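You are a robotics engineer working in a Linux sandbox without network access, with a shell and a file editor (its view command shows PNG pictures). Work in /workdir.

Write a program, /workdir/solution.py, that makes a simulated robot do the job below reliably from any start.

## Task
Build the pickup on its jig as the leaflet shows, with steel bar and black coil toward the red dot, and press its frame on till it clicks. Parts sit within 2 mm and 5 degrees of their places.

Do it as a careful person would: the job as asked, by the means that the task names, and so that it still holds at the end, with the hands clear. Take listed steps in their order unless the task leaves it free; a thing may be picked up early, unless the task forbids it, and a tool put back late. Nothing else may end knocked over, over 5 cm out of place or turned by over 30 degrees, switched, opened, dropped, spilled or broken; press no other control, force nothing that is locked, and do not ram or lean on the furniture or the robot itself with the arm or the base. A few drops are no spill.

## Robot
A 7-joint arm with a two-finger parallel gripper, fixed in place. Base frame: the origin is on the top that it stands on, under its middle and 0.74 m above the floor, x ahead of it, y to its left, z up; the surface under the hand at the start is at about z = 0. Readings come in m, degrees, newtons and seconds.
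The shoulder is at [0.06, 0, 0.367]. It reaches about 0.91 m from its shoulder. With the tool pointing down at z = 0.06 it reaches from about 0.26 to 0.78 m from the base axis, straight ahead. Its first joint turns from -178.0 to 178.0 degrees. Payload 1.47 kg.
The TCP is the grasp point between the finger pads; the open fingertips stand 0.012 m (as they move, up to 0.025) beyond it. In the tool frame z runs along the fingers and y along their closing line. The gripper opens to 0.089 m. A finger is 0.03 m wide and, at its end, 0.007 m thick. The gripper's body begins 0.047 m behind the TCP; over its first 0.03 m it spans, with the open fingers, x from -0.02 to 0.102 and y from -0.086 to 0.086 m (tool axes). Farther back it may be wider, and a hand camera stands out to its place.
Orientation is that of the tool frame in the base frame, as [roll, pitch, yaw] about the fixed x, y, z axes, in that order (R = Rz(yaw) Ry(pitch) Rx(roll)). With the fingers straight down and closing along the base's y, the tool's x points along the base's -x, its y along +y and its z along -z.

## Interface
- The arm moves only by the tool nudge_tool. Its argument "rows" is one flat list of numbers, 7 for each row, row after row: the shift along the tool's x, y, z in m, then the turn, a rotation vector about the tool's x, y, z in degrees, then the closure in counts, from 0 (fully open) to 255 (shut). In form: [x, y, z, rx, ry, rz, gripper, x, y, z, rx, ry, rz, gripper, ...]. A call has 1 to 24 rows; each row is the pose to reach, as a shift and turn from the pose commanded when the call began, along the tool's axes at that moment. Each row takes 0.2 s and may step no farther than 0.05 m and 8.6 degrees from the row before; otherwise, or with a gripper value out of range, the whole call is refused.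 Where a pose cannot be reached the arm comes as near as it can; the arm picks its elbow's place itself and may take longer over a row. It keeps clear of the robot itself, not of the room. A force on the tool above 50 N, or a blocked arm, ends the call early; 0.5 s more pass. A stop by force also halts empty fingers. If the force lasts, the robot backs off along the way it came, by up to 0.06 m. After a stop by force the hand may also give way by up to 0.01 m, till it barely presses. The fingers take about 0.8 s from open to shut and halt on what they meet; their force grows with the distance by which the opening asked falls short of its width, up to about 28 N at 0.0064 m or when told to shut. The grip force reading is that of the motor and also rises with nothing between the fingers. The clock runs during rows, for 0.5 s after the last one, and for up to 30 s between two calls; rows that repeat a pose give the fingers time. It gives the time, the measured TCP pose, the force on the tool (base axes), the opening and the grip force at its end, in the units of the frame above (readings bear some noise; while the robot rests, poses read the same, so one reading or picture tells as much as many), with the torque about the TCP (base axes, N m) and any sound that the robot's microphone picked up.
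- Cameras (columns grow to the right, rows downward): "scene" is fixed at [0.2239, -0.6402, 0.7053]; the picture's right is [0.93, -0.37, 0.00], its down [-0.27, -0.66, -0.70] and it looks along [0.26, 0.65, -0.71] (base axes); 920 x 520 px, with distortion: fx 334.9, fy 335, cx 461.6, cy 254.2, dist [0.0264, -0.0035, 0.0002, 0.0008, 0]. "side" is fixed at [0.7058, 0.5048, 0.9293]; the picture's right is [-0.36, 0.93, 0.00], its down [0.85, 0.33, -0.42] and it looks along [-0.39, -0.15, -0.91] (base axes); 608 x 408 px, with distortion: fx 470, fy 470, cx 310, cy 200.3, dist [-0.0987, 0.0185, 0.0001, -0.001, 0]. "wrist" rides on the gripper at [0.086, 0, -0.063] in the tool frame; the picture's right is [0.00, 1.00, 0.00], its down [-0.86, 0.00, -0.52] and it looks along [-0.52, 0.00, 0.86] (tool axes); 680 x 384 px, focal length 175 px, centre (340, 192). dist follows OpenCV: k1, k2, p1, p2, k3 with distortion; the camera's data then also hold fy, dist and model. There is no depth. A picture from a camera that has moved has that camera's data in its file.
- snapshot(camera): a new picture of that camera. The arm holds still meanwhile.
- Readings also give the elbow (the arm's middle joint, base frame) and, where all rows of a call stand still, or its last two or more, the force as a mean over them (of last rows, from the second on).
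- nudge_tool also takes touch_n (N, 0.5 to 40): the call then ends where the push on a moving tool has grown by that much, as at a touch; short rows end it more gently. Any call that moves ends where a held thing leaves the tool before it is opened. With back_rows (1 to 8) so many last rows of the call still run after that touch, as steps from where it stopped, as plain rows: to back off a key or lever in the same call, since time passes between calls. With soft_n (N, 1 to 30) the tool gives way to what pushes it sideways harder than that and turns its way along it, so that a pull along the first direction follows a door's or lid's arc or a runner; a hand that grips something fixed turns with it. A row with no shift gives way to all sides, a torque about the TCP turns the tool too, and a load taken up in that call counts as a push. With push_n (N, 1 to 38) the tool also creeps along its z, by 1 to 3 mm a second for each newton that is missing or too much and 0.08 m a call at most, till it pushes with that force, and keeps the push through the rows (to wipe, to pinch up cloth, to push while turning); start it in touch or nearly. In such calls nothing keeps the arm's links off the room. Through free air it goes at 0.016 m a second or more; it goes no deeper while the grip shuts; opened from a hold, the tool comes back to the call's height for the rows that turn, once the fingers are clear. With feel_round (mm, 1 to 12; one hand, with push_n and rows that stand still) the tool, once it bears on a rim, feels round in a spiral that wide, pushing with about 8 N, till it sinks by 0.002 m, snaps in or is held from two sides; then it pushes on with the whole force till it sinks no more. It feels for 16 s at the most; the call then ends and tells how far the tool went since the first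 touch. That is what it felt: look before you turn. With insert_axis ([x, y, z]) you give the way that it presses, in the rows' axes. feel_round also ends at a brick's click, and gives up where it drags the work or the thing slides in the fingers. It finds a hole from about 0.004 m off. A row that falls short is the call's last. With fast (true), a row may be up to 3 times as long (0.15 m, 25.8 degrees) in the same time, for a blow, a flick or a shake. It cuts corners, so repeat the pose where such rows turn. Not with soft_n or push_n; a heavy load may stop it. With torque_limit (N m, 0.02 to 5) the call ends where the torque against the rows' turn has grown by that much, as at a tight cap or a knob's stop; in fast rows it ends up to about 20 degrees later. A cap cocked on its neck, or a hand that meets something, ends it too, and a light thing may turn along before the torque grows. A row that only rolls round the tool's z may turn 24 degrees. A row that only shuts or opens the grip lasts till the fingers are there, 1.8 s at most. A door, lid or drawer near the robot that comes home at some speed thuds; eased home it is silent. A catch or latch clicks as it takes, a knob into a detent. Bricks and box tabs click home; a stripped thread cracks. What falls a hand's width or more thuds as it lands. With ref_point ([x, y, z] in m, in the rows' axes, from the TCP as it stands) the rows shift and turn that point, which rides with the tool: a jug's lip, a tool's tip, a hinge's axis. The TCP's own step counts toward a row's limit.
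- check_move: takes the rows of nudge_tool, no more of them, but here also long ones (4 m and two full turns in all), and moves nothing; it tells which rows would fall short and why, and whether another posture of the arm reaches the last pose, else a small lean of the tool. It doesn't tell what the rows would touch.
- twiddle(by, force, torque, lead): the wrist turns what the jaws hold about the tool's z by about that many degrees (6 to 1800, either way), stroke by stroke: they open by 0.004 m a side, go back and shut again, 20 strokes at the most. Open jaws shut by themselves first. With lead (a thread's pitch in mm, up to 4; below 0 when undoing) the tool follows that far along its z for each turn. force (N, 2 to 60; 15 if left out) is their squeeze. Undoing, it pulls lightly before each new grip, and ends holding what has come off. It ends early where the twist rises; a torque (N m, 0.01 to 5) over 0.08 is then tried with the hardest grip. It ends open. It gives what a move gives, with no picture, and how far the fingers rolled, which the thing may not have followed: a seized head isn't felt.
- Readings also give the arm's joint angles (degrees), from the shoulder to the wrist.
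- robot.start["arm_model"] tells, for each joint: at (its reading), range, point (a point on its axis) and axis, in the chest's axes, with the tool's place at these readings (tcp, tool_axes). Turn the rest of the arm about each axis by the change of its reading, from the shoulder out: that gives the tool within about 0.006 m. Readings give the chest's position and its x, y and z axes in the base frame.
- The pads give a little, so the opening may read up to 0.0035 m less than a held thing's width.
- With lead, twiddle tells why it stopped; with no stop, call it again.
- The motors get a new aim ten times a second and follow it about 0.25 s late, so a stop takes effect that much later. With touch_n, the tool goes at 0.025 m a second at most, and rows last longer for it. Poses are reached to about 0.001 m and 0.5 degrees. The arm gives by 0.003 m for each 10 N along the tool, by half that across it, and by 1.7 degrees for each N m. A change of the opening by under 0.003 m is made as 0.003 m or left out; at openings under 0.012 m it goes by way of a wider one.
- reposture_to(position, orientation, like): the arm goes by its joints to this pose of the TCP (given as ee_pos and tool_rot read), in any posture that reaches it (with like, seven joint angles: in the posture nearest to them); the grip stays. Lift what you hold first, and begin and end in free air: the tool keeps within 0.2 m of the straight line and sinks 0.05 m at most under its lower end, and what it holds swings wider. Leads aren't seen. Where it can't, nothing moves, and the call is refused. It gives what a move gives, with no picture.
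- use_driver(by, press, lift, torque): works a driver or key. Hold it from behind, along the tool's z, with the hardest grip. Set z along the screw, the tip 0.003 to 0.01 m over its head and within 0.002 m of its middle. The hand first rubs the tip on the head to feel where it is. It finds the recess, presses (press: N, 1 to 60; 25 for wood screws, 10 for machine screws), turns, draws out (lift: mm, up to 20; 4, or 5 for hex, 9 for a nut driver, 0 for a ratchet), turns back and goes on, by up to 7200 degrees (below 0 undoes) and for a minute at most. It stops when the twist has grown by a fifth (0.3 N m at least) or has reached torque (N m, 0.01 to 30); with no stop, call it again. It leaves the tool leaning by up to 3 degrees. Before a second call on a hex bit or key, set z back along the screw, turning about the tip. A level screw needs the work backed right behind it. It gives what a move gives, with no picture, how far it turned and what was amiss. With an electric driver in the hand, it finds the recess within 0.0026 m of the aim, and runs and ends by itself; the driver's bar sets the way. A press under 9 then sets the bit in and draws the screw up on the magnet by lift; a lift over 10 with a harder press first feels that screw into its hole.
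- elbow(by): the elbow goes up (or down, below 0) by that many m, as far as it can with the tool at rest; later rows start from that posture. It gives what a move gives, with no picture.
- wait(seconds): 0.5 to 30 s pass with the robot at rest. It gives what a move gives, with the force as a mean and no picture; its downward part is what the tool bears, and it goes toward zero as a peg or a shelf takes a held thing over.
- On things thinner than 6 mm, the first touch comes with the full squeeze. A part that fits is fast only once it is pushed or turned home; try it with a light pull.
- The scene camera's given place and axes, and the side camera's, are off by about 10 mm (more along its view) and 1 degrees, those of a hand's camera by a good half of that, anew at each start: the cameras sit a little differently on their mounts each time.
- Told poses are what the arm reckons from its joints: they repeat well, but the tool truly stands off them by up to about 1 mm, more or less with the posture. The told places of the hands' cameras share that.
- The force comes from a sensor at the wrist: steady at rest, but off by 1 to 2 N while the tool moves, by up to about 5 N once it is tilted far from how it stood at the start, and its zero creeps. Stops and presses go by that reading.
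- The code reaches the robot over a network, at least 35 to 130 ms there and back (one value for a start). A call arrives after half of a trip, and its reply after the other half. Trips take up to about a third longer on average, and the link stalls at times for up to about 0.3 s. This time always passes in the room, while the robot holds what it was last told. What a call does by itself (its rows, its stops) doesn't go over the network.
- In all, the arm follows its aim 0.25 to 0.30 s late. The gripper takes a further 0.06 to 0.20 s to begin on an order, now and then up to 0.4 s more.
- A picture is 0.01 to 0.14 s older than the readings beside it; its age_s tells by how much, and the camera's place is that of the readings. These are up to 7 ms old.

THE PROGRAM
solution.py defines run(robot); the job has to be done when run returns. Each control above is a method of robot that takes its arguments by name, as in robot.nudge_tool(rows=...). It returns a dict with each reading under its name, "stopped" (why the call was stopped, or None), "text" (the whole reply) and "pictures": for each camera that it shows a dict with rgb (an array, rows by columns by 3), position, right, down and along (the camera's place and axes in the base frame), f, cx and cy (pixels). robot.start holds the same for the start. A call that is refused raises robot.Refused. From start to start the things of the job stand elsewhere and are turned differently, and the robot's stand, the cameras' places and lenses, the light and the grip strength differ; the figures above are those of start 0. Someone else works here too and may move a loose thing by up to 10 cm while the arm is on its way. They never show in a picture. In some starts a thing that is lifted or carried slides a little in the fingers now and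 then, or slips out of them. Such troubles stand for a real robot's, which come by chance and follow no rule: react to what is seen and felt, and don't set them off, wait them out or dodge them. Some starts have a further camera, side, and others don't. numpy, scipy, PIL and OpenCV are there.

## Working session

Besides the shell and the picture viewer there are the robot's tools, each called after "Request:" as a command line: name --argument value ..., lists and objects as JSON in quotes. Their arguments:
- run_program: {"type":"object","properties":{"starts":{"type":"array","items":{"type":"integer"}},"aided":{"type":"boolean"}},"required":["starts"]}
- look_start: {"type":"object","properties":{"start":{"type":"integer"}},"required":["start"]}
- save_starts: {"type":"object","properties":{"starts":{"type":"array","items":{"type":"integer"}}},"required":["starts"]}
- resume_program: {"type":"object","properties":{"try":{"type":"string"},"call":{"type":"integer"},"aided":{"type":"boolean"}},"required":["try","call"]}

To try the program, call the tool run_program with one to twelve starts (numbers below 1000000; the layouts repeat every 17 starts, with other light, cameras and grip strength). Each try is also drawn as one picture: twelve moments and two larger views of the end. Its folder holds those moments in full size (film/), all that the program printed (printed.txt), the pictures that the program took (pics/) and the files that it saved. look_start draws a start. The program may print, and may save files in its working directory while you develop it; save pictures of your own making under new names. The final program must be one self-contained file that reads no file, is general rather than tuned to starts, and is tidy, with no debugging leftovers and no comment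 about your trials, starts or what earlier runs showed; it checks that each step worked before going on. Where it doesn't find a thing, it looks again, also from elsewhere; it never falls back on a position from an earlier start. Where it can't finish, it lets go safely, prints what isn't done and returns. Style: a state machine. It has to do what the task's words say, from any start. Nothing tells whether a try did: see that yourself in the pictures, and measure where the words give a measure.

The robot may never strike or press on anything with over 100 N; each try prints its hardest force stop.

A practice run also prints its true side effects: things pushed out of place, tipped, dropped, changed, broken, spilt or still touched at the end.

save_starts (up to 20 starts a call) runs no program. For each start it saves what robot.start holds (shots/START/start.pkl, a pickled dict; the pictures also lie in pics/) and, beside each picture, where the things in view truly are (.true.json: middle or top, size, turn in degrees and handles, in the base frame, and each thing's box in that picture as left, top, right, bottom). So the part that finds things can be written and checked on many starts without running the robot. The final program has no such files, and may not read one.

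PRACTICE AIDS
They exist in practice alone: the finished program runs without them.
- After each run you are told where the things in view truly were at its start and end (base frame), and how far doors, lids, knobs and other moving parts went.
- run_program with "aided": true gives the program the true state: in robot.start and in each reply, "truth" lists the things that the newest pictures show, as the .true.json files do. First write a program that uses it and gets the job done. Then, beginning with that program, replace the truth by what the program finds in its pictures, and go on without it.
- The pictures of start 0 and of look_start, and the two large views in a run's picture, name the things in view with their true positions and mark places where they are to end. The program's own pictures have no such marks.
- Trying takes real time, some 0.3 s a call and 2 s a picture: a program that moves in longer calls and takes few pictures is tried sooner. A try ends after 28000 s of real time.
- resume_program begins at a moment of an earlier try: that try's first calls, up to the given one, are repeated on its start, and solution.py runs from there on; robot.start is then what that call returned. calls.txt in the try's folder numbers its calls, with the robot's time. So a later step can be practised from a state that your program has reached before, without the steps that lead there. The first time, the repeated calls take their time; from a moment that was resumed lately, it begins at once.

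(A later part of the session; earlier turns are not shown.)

```bash
cd /workdir && cat src/g_build.py
```

```text
# ---------------------------------------------------------------- the job

LOOK_OUTS = [turn(z=bearing) @ downward((380, 0, 420), swing, 25)
             for bearing, swing in ((0, 0), (35, 0), (-35, 0), (20, 60), (-20, -60))]


class Builder:
    """The state machine. Each state is a method that gives the next one."""

    SETBACKS = 25
    PICKS = 14
    SURE = 0.2

    def __init__(self, robot):
        self.robot = robot
        self.hand = Hand(robot)
        self.jig_guess = None
        self.bench = None
        self.look_outs = iter(LOOK_OUTS)
        self.views = []
        self.transfer = None
        self.held = None
        self.setbacks = 0
        self.picks = dict.fromkeys(STEPS, 0)

    @property
    def part(self):
        """The part whose turn it is."""
        return next((part for part in STEPS if part not in self.bench.built), None)

    def run(self):
        state = self.look_out
        while state:
            try:
                state = state()
            except (Setback, self.robot.Refused) as trouble:
                print(f"Setback in '{state.__name__}': {trouble}")
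                self.setbacks += 1
                if state == self.finish:
                    return
                state = self.recover if self.setbacks < self.SETBACKS else self.finish

    # ---- helpers

    def go(self, goal):
        self.hand.follow(self.bench.route(self.hand.aim, goal, self.hand.gap, self.held))

    def look_from(self, pose):
        self.go(pose)
        return self.hand.look()

    def close_ups(self, target, asides):
        views = []
        for aside in asides:
            pose = next(viewpoints(self.bench, target, aside, views, self.hand.aim), None)
            if pose is None:
                raise Setback("there is no room for a close look")
            views.append(self.look_from(pose))
        return views

    def measure(self, part, guess, views):
        """Seeks a part about a pose. Gives its body, or None if the views don't show it there."""
        search = Search(self.bench, views, lambda points: norm(points[:, :2] - guess[:2, 3], axis=1) < 60)
        merit, body = search.examine(part, [guess, *(body.pose for _, body in search.candidates(part)[:3])])
        if merit < self.SURE:
            return None
        body.pose = search.bedded(part, body.pose)
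        return body

    def book(self, body):
        """Counts the part whose turn it was as built. The baseplate sets the place of all others."""
        bench, part = self.bench, self.part
        if part is BASEPLATE:
            x, y, _, _, _, yaw = to_step(inv(bench.base) @ body.pose)
            bench.base = bench.base @ shift(x, y) @ turn(z=yaw)
        bench.built = [step for step in STEPS if step in (*bench.built, part)]

    def check_grip(self):
        """Raises a setback if the fingers don't stand as wide as the part that they should hold."""
        if not -4.0 - self.transfer.grip.squeeze < self.hand.gap - self.transfer.grip.width < 3.0:
            raise Setback(f"the fingers aren't holding the {self.transfer.part.name}")

    def let_go(self):
        self.held = None
        self.hand.open_to(self.hand.gap + 6)
        self.hand.rise(35)
        self.hand.open_to(OPEN)

    def lower(self, tool):
        """Lowers what is held onto the mat, where it should touch at that pose of the tool."""
        self.go(shift(z=14) @ tool)
        self.hand.line_to(shift(z=-4) @ tool, stride=1.5, touch_n=2)
        self.hand.rest()

    def put_aside(self):
        """Lays whatever is still held on the open mat, and opens the hand."""
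        if self.held and self.hand.gap > 3:
            part, grip, roll = self.transfer.part, self.transfer.grip, self.transfer.roll
            spot = set_down_pose(self.bench, part, grip, roll, free_spots(self.bench, part))
            try:
                if spot is not None:
                    self.lower(spot @ grip.tool)
            finally:
                self.let_go()
        self.held = None

    # ---- states

    def look_out(self):
        """Looks for the jig from high up."""
        pose = next(self.look_outs, None)
        if pose is None:
            return self.finish
        self.hand.mount = View.MOUNT
        self.hand.unwind(pose)
        self.views = [self.hand.look()]
        self.jig_guess = find_jig(self.views[0])
        return self.look_out if self.jig_guess is None else self.calibrate

    def calibrate(self):
        """Measures the jig, the camera's place in the hand and the leaflet."""
        bench, views = Bench(self.jig_guess), self.views
        for pose in jig_viewpoints(bench.frame, 85):
            self.hand.follow(bench.route(self.hand.aim, pose, OPEN))
            views.append(self.hand.look())
        jig_pose, self.hand.mount, share = fit_jig(bench.frame, views)
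        if share < 0.72:
            return self.look_out
        self.bench = bench = Bench(jig_pose, find_leaflet(jig_pose, views))
        views += [self.look_from(pose) for pose in survey_viewpoints(bench, wide=False)]
        jig_pose, self.hand.mount, _ = refit_jig(jig_pose, views, (4, 3, 2, 1.5, 1.2))
        self.bench = bench = Bench(jig_pose, bench.leaflet)
        self.views = views[1:]
        bench.wood = np.median(shades(apply(jig_pose, outline(50, 42, 20)[:, 0]), views[1:5], bench.jig.boxes.grown(-1)))
        return self.survey

    def survey(self):
        """Finds all loose parts afresh, and sees whether those built still lie in their seats."""
        bench = self.bench
        bench.loose = {}
        views = self.views or [self.look_from(pose) for pose in (*jig_viewpoints(bench.frame, 115),
                                                                 *survey_viewpoints(bench, wide=False))]
        self.views = []
        bench.strays(views[1:4])
        while self.part and (body := bench.seen_seated(self.part, views[1:4])):
            self.book(body)
        missing = [part for part in STEPS if part not in bench.built]
        found = Search(bench, views, bench.within_reach).find(missing)
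        if len(found) < len(missing):
            views += [self.look_from(pose) for pose in survey_viewpoints(bench, wide=True)]
            found = Search(bench, views, bench.within_reach).find(missing)
        bench.loose = found
        if self.part and self.part not in found:
            raise Setback(f"the {self.part.name} isn't to be seen")
        return self.inspect if self.part else self.press

    def inspect(self):
        """Measures the next part from close by, and plans how to take it."""
        bench, part = self.bench, self.part
        if self.hand.twist > 60:
            self.go(LOOK_OUTS[0])
            self.hand.unwind(LOOK_OUTS[0])
        guess = bench.loose[part]
        self.views = self.close_ups(guess.centre, (35, 95, 95, 95, 95) if roll_of(guess.pose) else (35, 35, 35))
        del bench.loose[part]
        body = norm(guess.centre - bench.seat_of(part)[:3, 3]) < 30 and bench.seen_seated(part, self.views)
        if body:
            return self.accept(body)
        body = self.measure(part, guess.pose, self.views)
        if body is None:
            raise Setback(f"the {part.name} isn't where it was")
        bench.loose[part] = body
        self.picks[part] += 1
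        if self.picks[part] > self.PICKS:
            return self.finish
        self.transfer = plan_transfer(bench, part)
        if self.transfer is None:
            raise Setback(f"there is no way to take the {part.name}")
        return self.take

    def take(self):
        """Has a last look at the part from right above it, grips it and lifts it."""
        hand, part, grip = self.hand, self.transfer.part, self.transfer.grip
        body = self.bench.loose[part]
        hand.open_to(grip.opening)
        view = self.look_from(backed_off(body.pose, grip, HOVER))
        body.slack = (1, 1, 0, 0, 0, 1) if tilt_of(body.pose) < 0.1 else (0.5,) * 6
        adjust([body], [*self.views, view], self.bench.bodies(without=part), reaches=(2, 1.5, 1.2))
        if support(part.shape.edges, body.pose[None], [EdgeMap(view)])[0] < 0.25 * part.clarity:
            raise Setback(f"the {part.name} has been moved")
        pose = view.told @ inv(view.tool) @ body.pose
        hand.settle(backed_off(pose, grip, HOVER - 10))
        hand.line_to(pose @ grip.tool, stride=5, touch_n=4)
        hand.rest()
        if norm(hand.pose[:3, 3] - (pose @ grip.tool)[:3, 3]) > 2.5:
            hand.line_to(backed_off(pose, grip, HOVER), stride=10)
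            raise Setback(f"the fingers met something on their way to the {part.name}")
        in_hand = inv(hand.pose) @ pose
        hand.open_to(0)
        self.check_grip()
        in_hand[1, 3] -= apply(in_hand, (0, 0, part.shape.size[2] / 2))[1]
        self.held = Body(part.shape, in_hand, held=True)
        del self.bench.loose[part]
        hand.line_to(backed_off(pose, grip, 20), stride=5)
        self.check_grip()
        return self.approach if self.transfer.spot is None else self.relay

    def relay(self):
        """Sets the part down on the open mat, to take it again with a better grip."""
        part, spot = self.transfer.part, self.transfer.spot
        self.lower(spot @ self.transfer.grip.tool)
        self.check_grip()
        self.let_go()
        lying = shift(*spot[:2, 3]) @ turn(z=heading_of(spot)) @ inv(footing(part, roll_of(spot))[0])
        self.bench.loose[part] = Body(part.shape, lying)
        return self.inspect

    def approach(self):
        """Carries the part to the jig and, looking past it, makes sure that the stack is as it was left."""
        bench, part = self.bench, self.transfer.part
        hover = shift(z=part.entry + 8) @ bench.seat_of(part) @ inv(self.held.pose)
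        poses = [hover @ shift(-past) for past in (55, 45, 35) if bench.roomy(hover @ shift(-past), self.hand.gap, 6)]
        if bench.built and poses:
            view = self.look_from(poses[0])
            for stray in bench.strays([view]):
                raise Setback(f"the {stray.name} isn't in its seat any more")
            stack, = bench.stack()
            stack.slack = (0.6, 0.6, 0, 0, 0, 0.5)
            adjust([stack, bench.jig], [view], reaches=(2, 1.5, 1.2))
            bench.base = stack.pose
        return self.insert

    def insert(self):
        """Brings the part over its seat by sight and lowers it into it; where it catches, it tries anew."""
        hand, bench, part = self.hand, self.bench, self.transfer.part
        self.go(shift(z=part.entry) @ bench.seat_of(part) @ inv(self.held.pose))
        for x, y in ((0, 0), (0, 0), (0.8, 0), (-0.8, 0), (0, 0.7), (0, -0.7), (1.6, 0), (-1.6, 0)):
            goal = self.sight_seat(part)
            hand.settle(shift(z=part.entry - 1) @ goal @ shift(x, y))
            self.check_grip()
            hand.rise(-part.entry - 1, stride=1.5, touch_n=8, soft_n=1.5)
            hand.rest()
            self.check_grip()
            if hand.pose[2, 3] - goal[2, 3] < 1.4 + 2 * part.proud:
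                if part is FRAME:
                    hand.bear_down(most=34, depth=5)
                self.let_go()
                return self.check
            hand.rise(part.entry + goal[2, 3] - hand.pose[2, 3], stride=4)
        raise Setback(f"the {part.name} doesn't go into its seat")

    def sight_seat(self, part):
        """Measures the part in the fingers and the jig under it. Gives the tool's pose that seats the part."""
        bench, view = self.bench, self.hand.look()
        self.check_grip()
        self.held, score = find_in_hand(part, self.held.pose, view)
        adjust([bench.jig, *bench.stack()], [view], [self.held], reaches=(3, 2, 1.5, 1.2))
        goal = bench.seat_of(part) @ inv(self.held.pose)
        room = finger_boxes(self.hand.gap).at(goal).clearance(bench.clutter(), 1)
        if score < 0.5 or tilt_of(goal) < 170 or room < -1.2:
            raise Setback(f"the {part.name} has slid too far in the fingers")
        return view.told @ inv(view.tool) @ goal

    def check(self):
        """Sees whether the part that was let go lies in its seat."""
        bench, part = self.bench, self.part
        expected = Body(part.shape, bench.seat_of(part))
        body = bench.seen_seated(part, [self.hand.look(), *self.close_ups(expected.centre, (35,))])
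        if body or (part is FRAME and self.hand.clicked):
            return self.accept(body or expected)
        bench.loose[part] = expected
        return self.inspect

    def accept(self, body):
        """Books a seated part, and gives the state for the next one."""
        self.book(body)
        self.views = []
        if self.part is None:
            return self.press
        return self.inspect if self.part in self.bench.loose else self.survey

    def press(self):
        """Presses on the frame's long rims with the fingertips till it clicks."""
        hand = self.hand
        for x, swing in ((0, 20), (0, -20), (8, 20), (-8, -20)):
            if hand.clicked:
                break
            hand.open_to(36)
            top = self.bench.seat_of(FRAME) @ downward((x, 0, FRAME.shape.size[2] + tip_depth(36)), swing)
            self.go(shift(z=9) @ top)
            hand.settle(shift(z=8) @ top)
            hand.rise(-9, stride=1, touch_n=3)
            hand.bear_down(most=38, depth=4.5)
            hand.rise(30)
        return self.finish

    def recover(self):
        """Frees the hand after a setback, to look at everything again."""
        self.hand.rest()
        self.put_aside()
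        if self.hand.closure == 255:
            self.hand.open_to(self.hand.gap + 8)
        self.hand.rise(max(130 - self.hand.aim[2, 3], 1))
        self.hand.open_to(OPEN)
        self.views = []
        return self.survey if self.bench else self.look_out

    def finish(self):
        """Takes the hand clear and tells what isn't done."""
        undone = [f"the {part.name} isn't in its seat" for part in STEPS if not self.bench or part not in self.bench.built]
        undone += ["the frame hasn't clicked"] * (not self.hand.clicked)
        print("Not done: " + "; ".join(undone) + "." if undone else "The pickup is built and its frame has clicked.")
        self.put_aside()
        self.hand.rise(max(180 - self.hand.aim[2, 3], 1), stride=20)
        self.hand.open_to(OPEN)
        return None


def run(robot):
    Builder(robot).run()
```

```bash
cd /workdir && cat src/a_geometry.py src/b_shapes.py src/c_vision.py
```

```text
"""Builds a humbucker pickup on its jig with a seven-joint arm and its wrist camera.

Lengths are in mm, angles in degrees, and poses are 4 x 4 matrices. The bench
frame is the jig's: x along the jig, y away from its red dot, z up from the mat.
"""
import itertools
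from dataclasses import dataclass
from functools import cache

import cv2
import numpy as np
from numpy.linalg import inv, norm
from scipy.spatial.transform import Rotation


# ---------------------------------------------------------------- geometry

def shift(x=0.0, y=0.0, z=0.0):
    pose = np.eye(4)
    pose[:3, 3] = x, y, z
    return pose


def turn(x=0.0, y=0.0, z=0.0):
    """A turn about the fixed x, y and z axes, in that order."""
    pose = np.eye(4)
    pose[:3, :3] = Rotation.from_euler("xyz", [x, y, z], degrees=True).as_matrix()
    return pose


def from_step(step):
    """The pose of six numbers: a shift and a rotation vector."""
    pose = shift(*step[:3])
    pose[:3, :3] = Rotation.from_rotvec(step[3:], degrees=True).as_matrix()
    return pose


def to_step(pose):
    return np.r_[pose[:3, 3], Rotation.from_matrix(pose[:3, :3]).as_rotvec(degrees=True)]


def placed(pose, position):
    pose = pose.copy()
    pose[:3, 3] = position
    return pose


def apply(pose, points):
    return np.asarray(points, float) @ pose[:3, :3].T + pose[:3, 3]


def unit(vectors):
    return vectors / (norm(vectors, axis=-1, keepdims=True) + 1e-12)


def wrap(angle):
    return (angle + 180.0) % 360.0 - 180.0


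def heading_of(pose):
    return np.degrees(np.arctan2(pose[1, 0], pose[0, 0]))


def tilt_of(pose):
    """The angle between the pose's z axis and the vertical."""
    return np.degrees(np.arccos(np.clip(pose[2, 2], -1.0, 1.0)))


def downward(position, heading, pitch=0.0):
    """A tool pose with the fingers down and the camera toward heading; pitch raises the camera."""
    return shift(*position) @ turn(x=180, z=heading) @ turn(y=pitch)


class Boxes:
    """A set of turned boxes."""

    SIGNS = np.array(list(itertools.product((-1.0, 1.0), repeat=3)))

    def __init__(self, centres, axes, halves):
        self.centres, self.axes, self.halves = centres, axes, halves

    @classmethod
    def spanning(cls, *spans):
        """Upright boxes, each given as (x0, x1, y0, y1, z0, z1)."""
        spans = np.array(spans, float).reshape(-1, 3, 2)
        return cls(spans.mean(2), np.tile(np.eye(3), (len(spans), 1, 1)), np.ptp(spans, axis=2) / 2)

    @classmethod
    def joined(cls, sets):
        sets = [cls.spanning(), *sets]
        return cls(*(np.concatenate([getattr(s, key) for s in sets]) for key in ("centres", "axes", "halves")))

    def __getitem__(self, index):
        return Boxes(self.centres[index], self.axes[index], self.halves[index])

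    def at(self, pose):
        return Boxes(apply(pose, self.centres), pose[:3, :3] @ self.axes, self.halves)

    def grown(self, margin):
        return Boxes(self.centres, self.axes, np.maximum(self.halves + margin, 0.01))

    def corners(self):
        return self.centres[:, None] + (self.SIGNS * self.halves[:, None]) @ self.axes.transpose(0, 2, 1)

    def hide(self, points, eye):
        """Whether a box lies between each point and the eye."""
        start = (points[None] - self.centres[:, None]) @ self.axes
        along = (eye - points)[None] @ self.axes + 1e-9
        low, high = (-self.halves[:, None] - start) / along, (self.halves[:, None] - start) / along
        enter, leave = np.minimum(low, high).max(2), np.maximum(low, high).min(2)
        return ((leave > np.maximum(enter, 0.0)) & (enter < 1.0)).any(0)

    def clearance(self, other, enough=30.0):
        """A lower bound of the distance to another set, by separating axes; below 0 if they overlap."""
        apart = other.centres[None] - self.centres[:, None]
        reach = norm(self.halves, axis=1)[:, None] + norm(other.halves, axis=1)[None]
        i, j = np.nonzero(norm(apart, axis=2) < reach + enough)
        if not len(i):
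            return enough
        mine, theirs = self.axes[i].transpose(0, 2, 1), other.axes[j].transpose(0, 2, 1)
        crossed = np.cross(mine[:, :, None], theirs[:, None]).reshape(-1, 9, 3)
        lines = np.concatenate([mine, theirs, unit(crossed)], axis=1)
        gaps = (np.abs(lines @ apart[i, j][..., None]) - np.abs(lines @ self.axes[i]) @ self.halves[i][..., None]
                - np.abs(lines @ other.axes[j]) @ other.halves[j][..., None])[..., 0]
        gaps[:, 6:][norm(crossed, axis=2) < 1e-3] = -np.inf
        return min(enough, gaps.max(1).min())


# ---------------------------------------------------------------- the things on the bench

UP = np.array([0.0, 0.0, 1.0])


def straight(start, end, spacing=3.0):
    """Samples of a straight edge, each a point and the edge's direction."""
    start, end = np.array(start, float), np.array(end, float)
    count = max(1, round(norm(end - start) / spacing))
    share = (np.arange(count) + 0.5)[:, None] / count
    return np.stack([start + share * (end - start), np.tile(unit(end - start), (count, 1))], axis=1)


def curved(x, y, z, radius, start=0.0, end=360.0):
    count = max(1, round(abs(end - start) / 360 * max(8, 2.5 * radius)))
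    angles = np.radians(start + (end - start) * (np.arange(count) + 0.5) / count)
    outward = np.c_[np.cos(angles), np.sin(angles), np.zeros(count)]
    return np.stack([[x, y, z] + radius * outward, np.cross(UP, outward)], axis=1)


def outline(x, y, z, radii=(0.0, 0.0), spacing=3.0):
    """A rectangle of half sizes x and y, anticlockwise, rounded by radii at its -x and +x ends."""
    back, front = (max(radius, 0.8) for radius in radii)
    runs = [straight((back - x, -y, z), (x - front, -y, z), spacing),
            straight((x - front, y, z), (back - x, y, z), spacing)]
    for side, radius, rounded in ((-1, back, radii[0]), (1, front, radii[1])):
        if y - radius > 1:
            runs.append(straight((side * x, side * (radius - y), z), (side * x, side * (y - radius), z),
                                 min(spacing, y / 2)))
        if rounded:
            first = 90 - 90 * side
            runs.append(curved(side * (x - radius), side * (y - radius), z, radius, first, first + 90))
            runs.append(curved(side * (x - radius), side * (radius - y), z, radius, first - 90, first))
    return np.concatenate(runs)


def between_faces(samples, first, second):
    """Edge samples with the normals of the two faces that meet there."""
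    faces = [np.broadcast_to(face, (len(samples), 3))[:, None] for face in (first, second)]
    return np.concatenate([samples, *faces], axis=1)


def drawn(*samples):
    """Edges that lie in an upward face."""
    return between_faces(np.concatenate(samples), UP, UP)


def rim(samples, face=UP):
    """Edges between a level face and the walls around it."""
    return between_faces(samples, face, np.cross(samples[:, 1], UP))


def prism(x, y, bottom, top, radii=(0.0, 0.0), spacing=3.0):
    edges = [rim(outline(x, y, top, radii, spacing)), rim(outline(x, y, bottom, radii, spacing), -UP)]
    if not any(radii):
        edges += [between_faces(straight((i * x, j * y, bottom + 1), (i * x, j * y, top - 1), min(spacing, 2.0)),
                                (i, 0, 0), (0, j, 0)) for i in (-1, 1) for j in (-1, 1)]
    return np.concatenate(edges)


def moved(edges, x=0.0, y=0.0):
    edges = edges.copy()
    edges[:, 0] += x, y, 0.0
    return edges


def overturned(edges, height):
    """The same edges on the underside of a thing of that height."""
    edges = edges * (1, 1, -1)
    edges[:, 0, 2] += height
    return edges


@dataclass(eq=False)
class Shape:
    """A thing's visible edges and the boxes that fill it, from the middle of its underside."""
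    size: tuple
    edges: np.ndarray
    boxes: Boxes


def jig_shape():
    marks = [curved(0, -36, 20, 8.9)] + [curved(x, y, 20, 3.6) for x in (-62, 62) for y in (-37, 37)]
    edges = [prism(74.65, 49.65, 0.9, 19.1, spacing=6), rim(outline(33.75, 15.6, 30.85)), drawn(*marks)]
    return Shape((150, 100, 32), np.concatenate(edges),
                 Boxes.spanning((-75, 75, -50, 50, 0, 20), (-34, 34, -16, 16, 20, 32)))


def rack_shape():
    edges = [prism(50, 125, 0, 6, spacing=6)]
    edges += [moved(prism(2.5, 120, 6, 16, spacing=6), x) for x in (-24, 24)]
    return Shape((100, 250, 16), np.concatenate(edges),
                 Boxes.spanning((-50, 50, -125, 125, 0, 6), (-26.5, -21.5, -120, 120, 6, 16),
                                (21.5, 26.5, -120, 120, 6, 16)))


def baseplate_shape():
    edges = [rim(outline(36.5, 21, 8.1, (3, 3))), rim(outline(34, 18.6, 10.6, (2, 2), spacing=6))]
    for side in (-1, 1):
        edges.append(drawn(straight((side * 43.5, -5, 1.6), (side * 43.5, 5, 1.6), 2),
                           *(straight((side * 38, y, 1.6), (side * 42.5, y, 1.6), 1.5) for y in (-6, 6))))
        edges.append(moved(rim(outline(1.2, 4.5, 12.8)), side * 31.2))
    posts = [(x - 1, x + 1, y - 1, y + 1, 10, 27) for x in (-20, 20) for y in (-9.5, 9.5)]
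    return Shape((73, 42, 10), np.concatenate(edges),
                 Boxes.spanning((-36.5, 36.5, -21, 21, 6, 10), (-43.5, -35, -6, 6, 0, 2), (35, 43.5, -6, 6, 0, 2),
                                (-32.4, -30, -4.5, 4.5, 10, 12.8), (30, 32.4, -4.5, 4.5, 10, 12.8), *posts))


def magnet_shape():
    return Shape((58, 10, 6), prism(29, 5, 0.4, 5.8), Boxes.spanning((-29, 29, -5, 5, 0, 6)))


def bar_shape():
    halves = np.concatenate([moved(prism(12.55, 3.8, 0.3, 6), x) for x in (-16.55, 16.55)])
    halves = halves[(np.abs(halves[:, 0, :2]) > (4.1, 2.0)).any(1)]
    top = np.concatenate([drawn(curved(-20, 0, 6, 1.4), curved(20, 0, 6, 1.4)),
                          rim(straight((3, 1.6, 6), (-3, 1.6, 6), 2)), rim(straight((-3, -1.6, 6), (3, -1.6, 6), 2))])
    return Shape((58, 7.5, 6), np.concatenate([halves, top, overturned(top, 6)]),
                 Boxes.spanning((-29, 29, -3.75, 3.75, 0, 6)))


def coil_shape(poles):
    """A coil whose pole pieces reach up to that height; its +x end is the round one."""
    holes = drawn(curved(-20, 0, 11, 1.4), curved(20, 0, 11, 1.4))
    winding = np.concatenate([straight((-27, 8.9, z), (24, 8.9, z)) for z in (1.7, 9.4)])
    screws = [straight((x + side, 0, 11.6), (x + side, 0, poles), 1.3) for x in range(-25, 26, 10) for side in (-2, 2)]
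    flank = between_faces(np.concatenate([winding, *(screws if poles > 12 else ())]), (0, 0.2, 0), (0, 0.2, 0))
    edges = [prism(33.6, 9.2, 0.7, 11, (5, 9.2)), holes, overturned(holes, 11), flank, flank * (1, -1, 1),
             drawn(*(curved(x, 0, poles, 2.15) for x in range(-25, 26, 10)))]
    return Shape((64, 18.4, 11), np.concatenate(edges),
                 Boxes.spanning((-32.3, 32.3, -9.2, 9.2, 0, 11), (-27, 27, -0.9, 0.9, 10, poles + 0.5)))


def plate_shape():
    holes = drawn(*(curved(x, -9.5, 2.9, 2.5) for x in range(-25, 26, 10)))
    return Shape((68, 37, 3), np.concatenate([prism(33.9, 18.5, 0.2, 2.9), holes, overturned(holes, 3)]),
                 Boxes.spanning((-34, 34, -18.5, 18.5, 0, 3)))


def frame_shape():
    edges = [rim(outline(36.5, 21.1, 24, (3.4, 3.4))), drawn(outline(31.3, 15.8, 24, (2, 2))),
             rim(outline(36.5, 21.1, 0.3, (3.4, 3.4), spacing=6), -UP),
             overturned(drawn(outline(34.3, 18.9, 0, (2, 2), spacing=6)), 0)]
    return Shape((73, 42, 24), np.concatenate(edges),
                 Boxes.spanning((-36.5, 36.5, -21, -16, 0, 24), (-36.5, 36.5, 16, 21, 0, 24),
                                (-36.5, -31.5, -21, 21, 0, 24), (31.5, 36.5, -21, 21, 0, 24)))


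@dataclass(eq=False)
class Part:
    """A part of the pickup.

    seat is its place from the baseplate's underside, entry the height over it at which it hangs free, and
    proud how far it stands up till it is pressed. grips are those that leave room at the seat: the axis that
    the fingers close along, how far their middle lies from the part's, and their tips' height over its
    underside. lies are the rolls at which it can rest and looks different. clarity is the usual support of its
    edges, and tones are the ranges of its darkest and its brightest look, as shares of the jig's wood.
    """
    name: str
    shape: Shape
    seat: tuple
    entry: float
    grips: tuple
    lies: tuple
    clarity: float
    tones: tuple = ((0, 2), (0, 2))
    reversible: bool = True
    proud: float = 0.0


PALE, DARK, BLACK, STEEL = ((0.75, 2), (0, 2)), ((0, 0.45), (0, 0.52)), ((0, 0.5), (0, 0.75)), ((0.3, 0.7), (0.5, 2))
BASEPLATE = Part("baseplate", baseplate_shape(), (0, 0, 0), 14, (("y", 0, 3), ("y", -8, 3), ("y", 8, 3)), (0,), 0.40)
MAGNET = Part("magnet", magnet_shape(), (0, 0, 10.5), 20, (("y", 0, 2),), (0, 90), 0.48, DARK)
SPACER = Part("spacer", bar_shape(), (0, 9.5, 10.5), 20, (("x", 12, 1.3),), (0, 90), 0.40, PALE)
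KEEPER = Part("steel bar", bar_shape(), (0, -9.5, 10.5), 20, (("x", -12, 1.3),), (0, 90), 0.38, STEEL)
CREAM_COIL = Part("cream coil", coil_shape(11), (0, 9.5, 16.5), 14, (("x", 7, 2),), (0, 90, 180), 0.38, PALE,
                  reversible=False)
BLACK_COIL = Part("black coil", coil_shape(14.3), (0, -9.5, 16.5), 14, (("x", -7.5, 2),), (0, 90, 180), 0.29, BLACK,
                  reversible=False)
FACE_PLATE = Part("face plate", plate_shape(), (0, 0, 27.5), 9, (("x", 0, -4), ("x", 0, 0)), (0,), 0.42,
                  reversible=False)
FRAME = Part("frame", frame_shape(), (0, 0, 8.5), 27, (("y", 0, 12), ("y", -8, 12), ("y", 8, 12), ("x", 0, 12)),
             (0, 90, 180), 0.48, proud=1.3)
STEPS = (BASEPLATE, MAGNET, SPACER, KEEPER, CREAM_COIL, BLACK_COIL, FACE_PLATE, FRAME)
BASEPLATE_HEIGHT = 25.2
JIG, RACK = jig_shape(), rack_shape()
RACK_PLACES = (-170, 170)


@cache
def stack_shape(parts):
    """These parts together, each in its seat."""
    edges = [part.shape.edges.copy() for part in parts]
    for part, own in zip(parts, edges):
        own[:, 0] += part.seat
    return Shape(BASEPLATE.shape.size, np.concatenate(edges),
                 Boxes.joined(part.shape.boxes.at(shift(*part.seat)) for part in parts))


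def covers(upper, lower):
    """Whether one part lies over the middle of another in the stack."""
    if FRAME in (upper, lower):
        return upper is FRAME and lower is not FRAME
    return upper.seat[2] > lower.seat[2] and abs(upper.seat[1] - lower.seat[1]) < 12


# ---------------------------------------------------------------- measuring in pictures

@dataclass(eq=False)
class Body:
    """A shape at a pose, which is in the tool frame if it is held; slack tells how unsure that pose is."""
    shape: Shape
    pose: np.ndarray
    slack: tuple = (0.0,) * 6
    held: bool = False

    @property
    def boxes(self):
        return self.shape.boxes.at(self.pose)

    @property
    def centre(self):
        return apply(self.pose, (0, 0, self.shape.size[2] / 2))


class View:
    """A wrist picture. tool is the hand's pose as it was taken, and mount the camera's in the hand."""

    MOUNT = shift(86.2, 0, -62.5) @ turn(y=-31.17) @ turn(z=90)
    SLACK = (0.4, 0.4, 0.4, 0.08, 0.08, 0.08)
    LAST_ROW = 328
    GAMMA = 1.7

    def __init__(self, picture, tool, mount, gap):
        self.rgb = picture["rgb"]
        self.image = self.rgb.astype(np.float32)
        self.focal, self.middle = picture["f"], np.array([picture["cx"], picture["cy"]], float)
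        self.told, self.tool, self.mount, self.gap = tool, tool, mount, gap

    @property
    def camera(self):
        return self.tool @ self.mount

    def project(self, points):
        local = apply(inv(self.camera), points)
        return self.middle + self.focal * local[..., :2] / np.maximum(local[..., 2:], 1.0)

    def on_level(self, pixels, height):
        """Where the rays of pixels come down to a height."""
        rays = np.c_[(pixels - self.middle) / self.focal, np.ones(len(pixels))] @ self.camera[:3, :3].T
        eye = self.camera[:3, 3]
        return eye + rays * ((height - eye[2]) / np.minimum(rays[:, 2], -0.02))[:, None]

    def pose_of(self, body):
        return self.tool @ body.pose if body.held else body.pose

    def shows(self, points, others=()):
        """Whether each point is in the picture and hidden neither by the fingers nor by other bodies."""
        pixels = self.project(points)
        inside = ((pixels > 5) & (pixels < (self.rgb.shape[1] - 6, self.LAST_ROW))).all(-1)
        screens = [finger_boxes(self.gap).grown(1.2).at(self.tool)]
        screens += [body.shape.boxes.grown(-0.9).at(self.pose_of(body)) for body in others]
        return inside & ~Boxes.joined(screens).hide(points, self.camera[:3, 3])

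    def visible_edges(self, body, others):
        pose, edges = self.pose_of(body), body.shape.edges
        sight = unit(apply(inv(pose), self.camera[:3, 3]) - edges[:, 0])
        edges = edges[(edges[:, 2:] @ sight[..., None]).max((1, 2)) > 0.12]
        return edges[self.shows(apply(pose, edges[:, 0]), others)]

    def find_edges(self, points, directions, reach):
        """Looks across each edge sample: gives the normal, the offset along it and the contrast found.

        The picture's gamma is undone, since with it blur would push edges toward their dark side.
        """
        pixels = self.project(points)
        along = unit(self.project(points + 0.1 * directions) - pixels)
        across = along[:, ::-1] * (1, -1)
        steps = np.arange(-reach - 1, reach + 1.01, 0.25)
        lines = pixels[:, None] + steps[:, None] * across[:, None]
        profile = sum(sample(self.image, lines + side * along[:, None], cv2.INTER_CUBIC) for side in (-0.7, 0, 0.7))
        profile = np.maximum(profile / 3, 0)
        level = profile.mean(1, keepdims=True) + 3
        profile = level / self.GAMMA * (profile / level) ** self.GAMMA
        slope = norm(profile[:, 4:] - profile[:, :-4], axis=2)
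        before, here, after, steps = slope[:, :-2], slope[:, 1:-1], slope[:, 2:], steps[3:-3]
        peaks = np.where((here >= before) & (here > after), here * np.exp(-0.5 * (steps / reach) ** 2), 0.0)
        best = np.arange(len(points)), peaks.argmax(1)
        fine = 0.5 * (before - after)[best] / ((before - 2 * here + after)[best] - 1e-9)
        return across, steps[best[1]] + 0.25 * np.clip(fine, -1, 1), np.where(peaks[best] > 0, here[best], 0.0)


def sample(image, pixels, method=cv2.INTER_LINEAR):
    pixels = pixels.astype(np.float32)
    return cv2.remap(image, pixels[..., 0], pixels[..., 1], method, borderMode=cv2.BORDER_REPLICATE)


def adjust(bodies, views, others=(), reaches=(4, 3, 2, 1.5, 1.2), mount_slack=(0.0,) * 6):
    """Moves bodies, views and the camera's mount, each within its slack, till the edges fit the pictures.

    Gives for each body the share of its visible edges that were found in place.
    """
    slack = np.concatenate([mount_slack, *(body.slack for body in bodies), *(View.SLACK for _ in views)])
    stiffness = 1 / np.maximum(slack, 1e-4) ** 2
    state = np.zeros(len(slack))
    first_mount, first_poses = views[0].mount, [body.pose for body in bodies]
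    for view in views:
        view.tool = view.told
    for reach in reaches:
        matrix, vector = np.diag(stiffness), -stiffness * state
        found, sought = np.zeros(len(bodies)), np.zeros(len(bodies))
        for (b, body), (v, view) in itertools.product(enumerate(bodies), enumerate(views)):
            edges = view.visible_edges(body, [*bodies, *others])
            if not len(edges):
                continue
            pose = view.pose_of(body)
            points = apply(pose, edges[:, 0])
            across, offset, contrast = view.find_edges(points, edges[:, 1] @ pose[:3, :3].T, reach)
            local = apply(inv(view.camera), points)
            pull = np.c_[across, -(across * local[:, :2]).sum(1) / local[:, 2]] * view.focal / local[:, 2:]
            pull = pull @ view.camera[:3, :3].T
            slopes = np.hstack([-wrench(view.camera, points, pull), wrench(pose, points, pull),
                                -wrench(view.tool, points, pull) * (not body.held)])
            weight = np.clip((contrast - 3) / 14, 0, 1) / (1 + (4 * offset / reach) ** 2) / 0.4 ** 2
            index = np.concatenate([6 * k + np.arange(6) for k in (0, 1 + b, 1 + len(bodies) + v)])
            matrix[np.ix_(index, index)] += slopes.T @ (slopes * weight[:, None])
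            vector[index] += slopes.T @ (weight * offset)
            found[b] += ((contrast > 5) & (np.abs(offset) < 0.6)).sum()
            sought[b] += len(edges)
        state += np.linalg.solve(matrix, vector)
        steps = [from_step(step) for step in state.reshape(-1, 6)]
        for body, pose, step in zip(bodies, first_poses, steps[1:]):
            body.pose = pose @ step
        for view, step in zip(views, steps[1 + len(bodies):]):
            view.tool, view.mount = view.told @ step, first_mount @ steps[0]
    return found / np.maximum(sought, 12)


def wrench(frame, points, pulls):
    """How far points move along their pulls for each mm and degree of a step of the frame that carries them."""
    pulls = pulls @ frame[:3, :3]
    return np.c_[pulls, np.radians(np.cross(apply(inv(frame), points), pulls))]


def tip_depth(gap):
    """How far the fingertips stand beyond the TCP at an opening."""
    return np.sqrt(55 ** 2 - (gap / 2 - 8.9) ** 2) - 29.6


def finger_boxes(gap):
    tip, inner = tip_depth(gap), gap / 2
    sections = ((15, 7, tip - 18, tip), (16, 15, tip - 42, tip - 18), (20, 42, -77, tip - 42))
    return Boxes.spanning(*((-width, width, side * inner, side * (inner + thickness), top, bottom)
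                            for width, thickness, top, bottom in sections for side in (-1, 1)))
```

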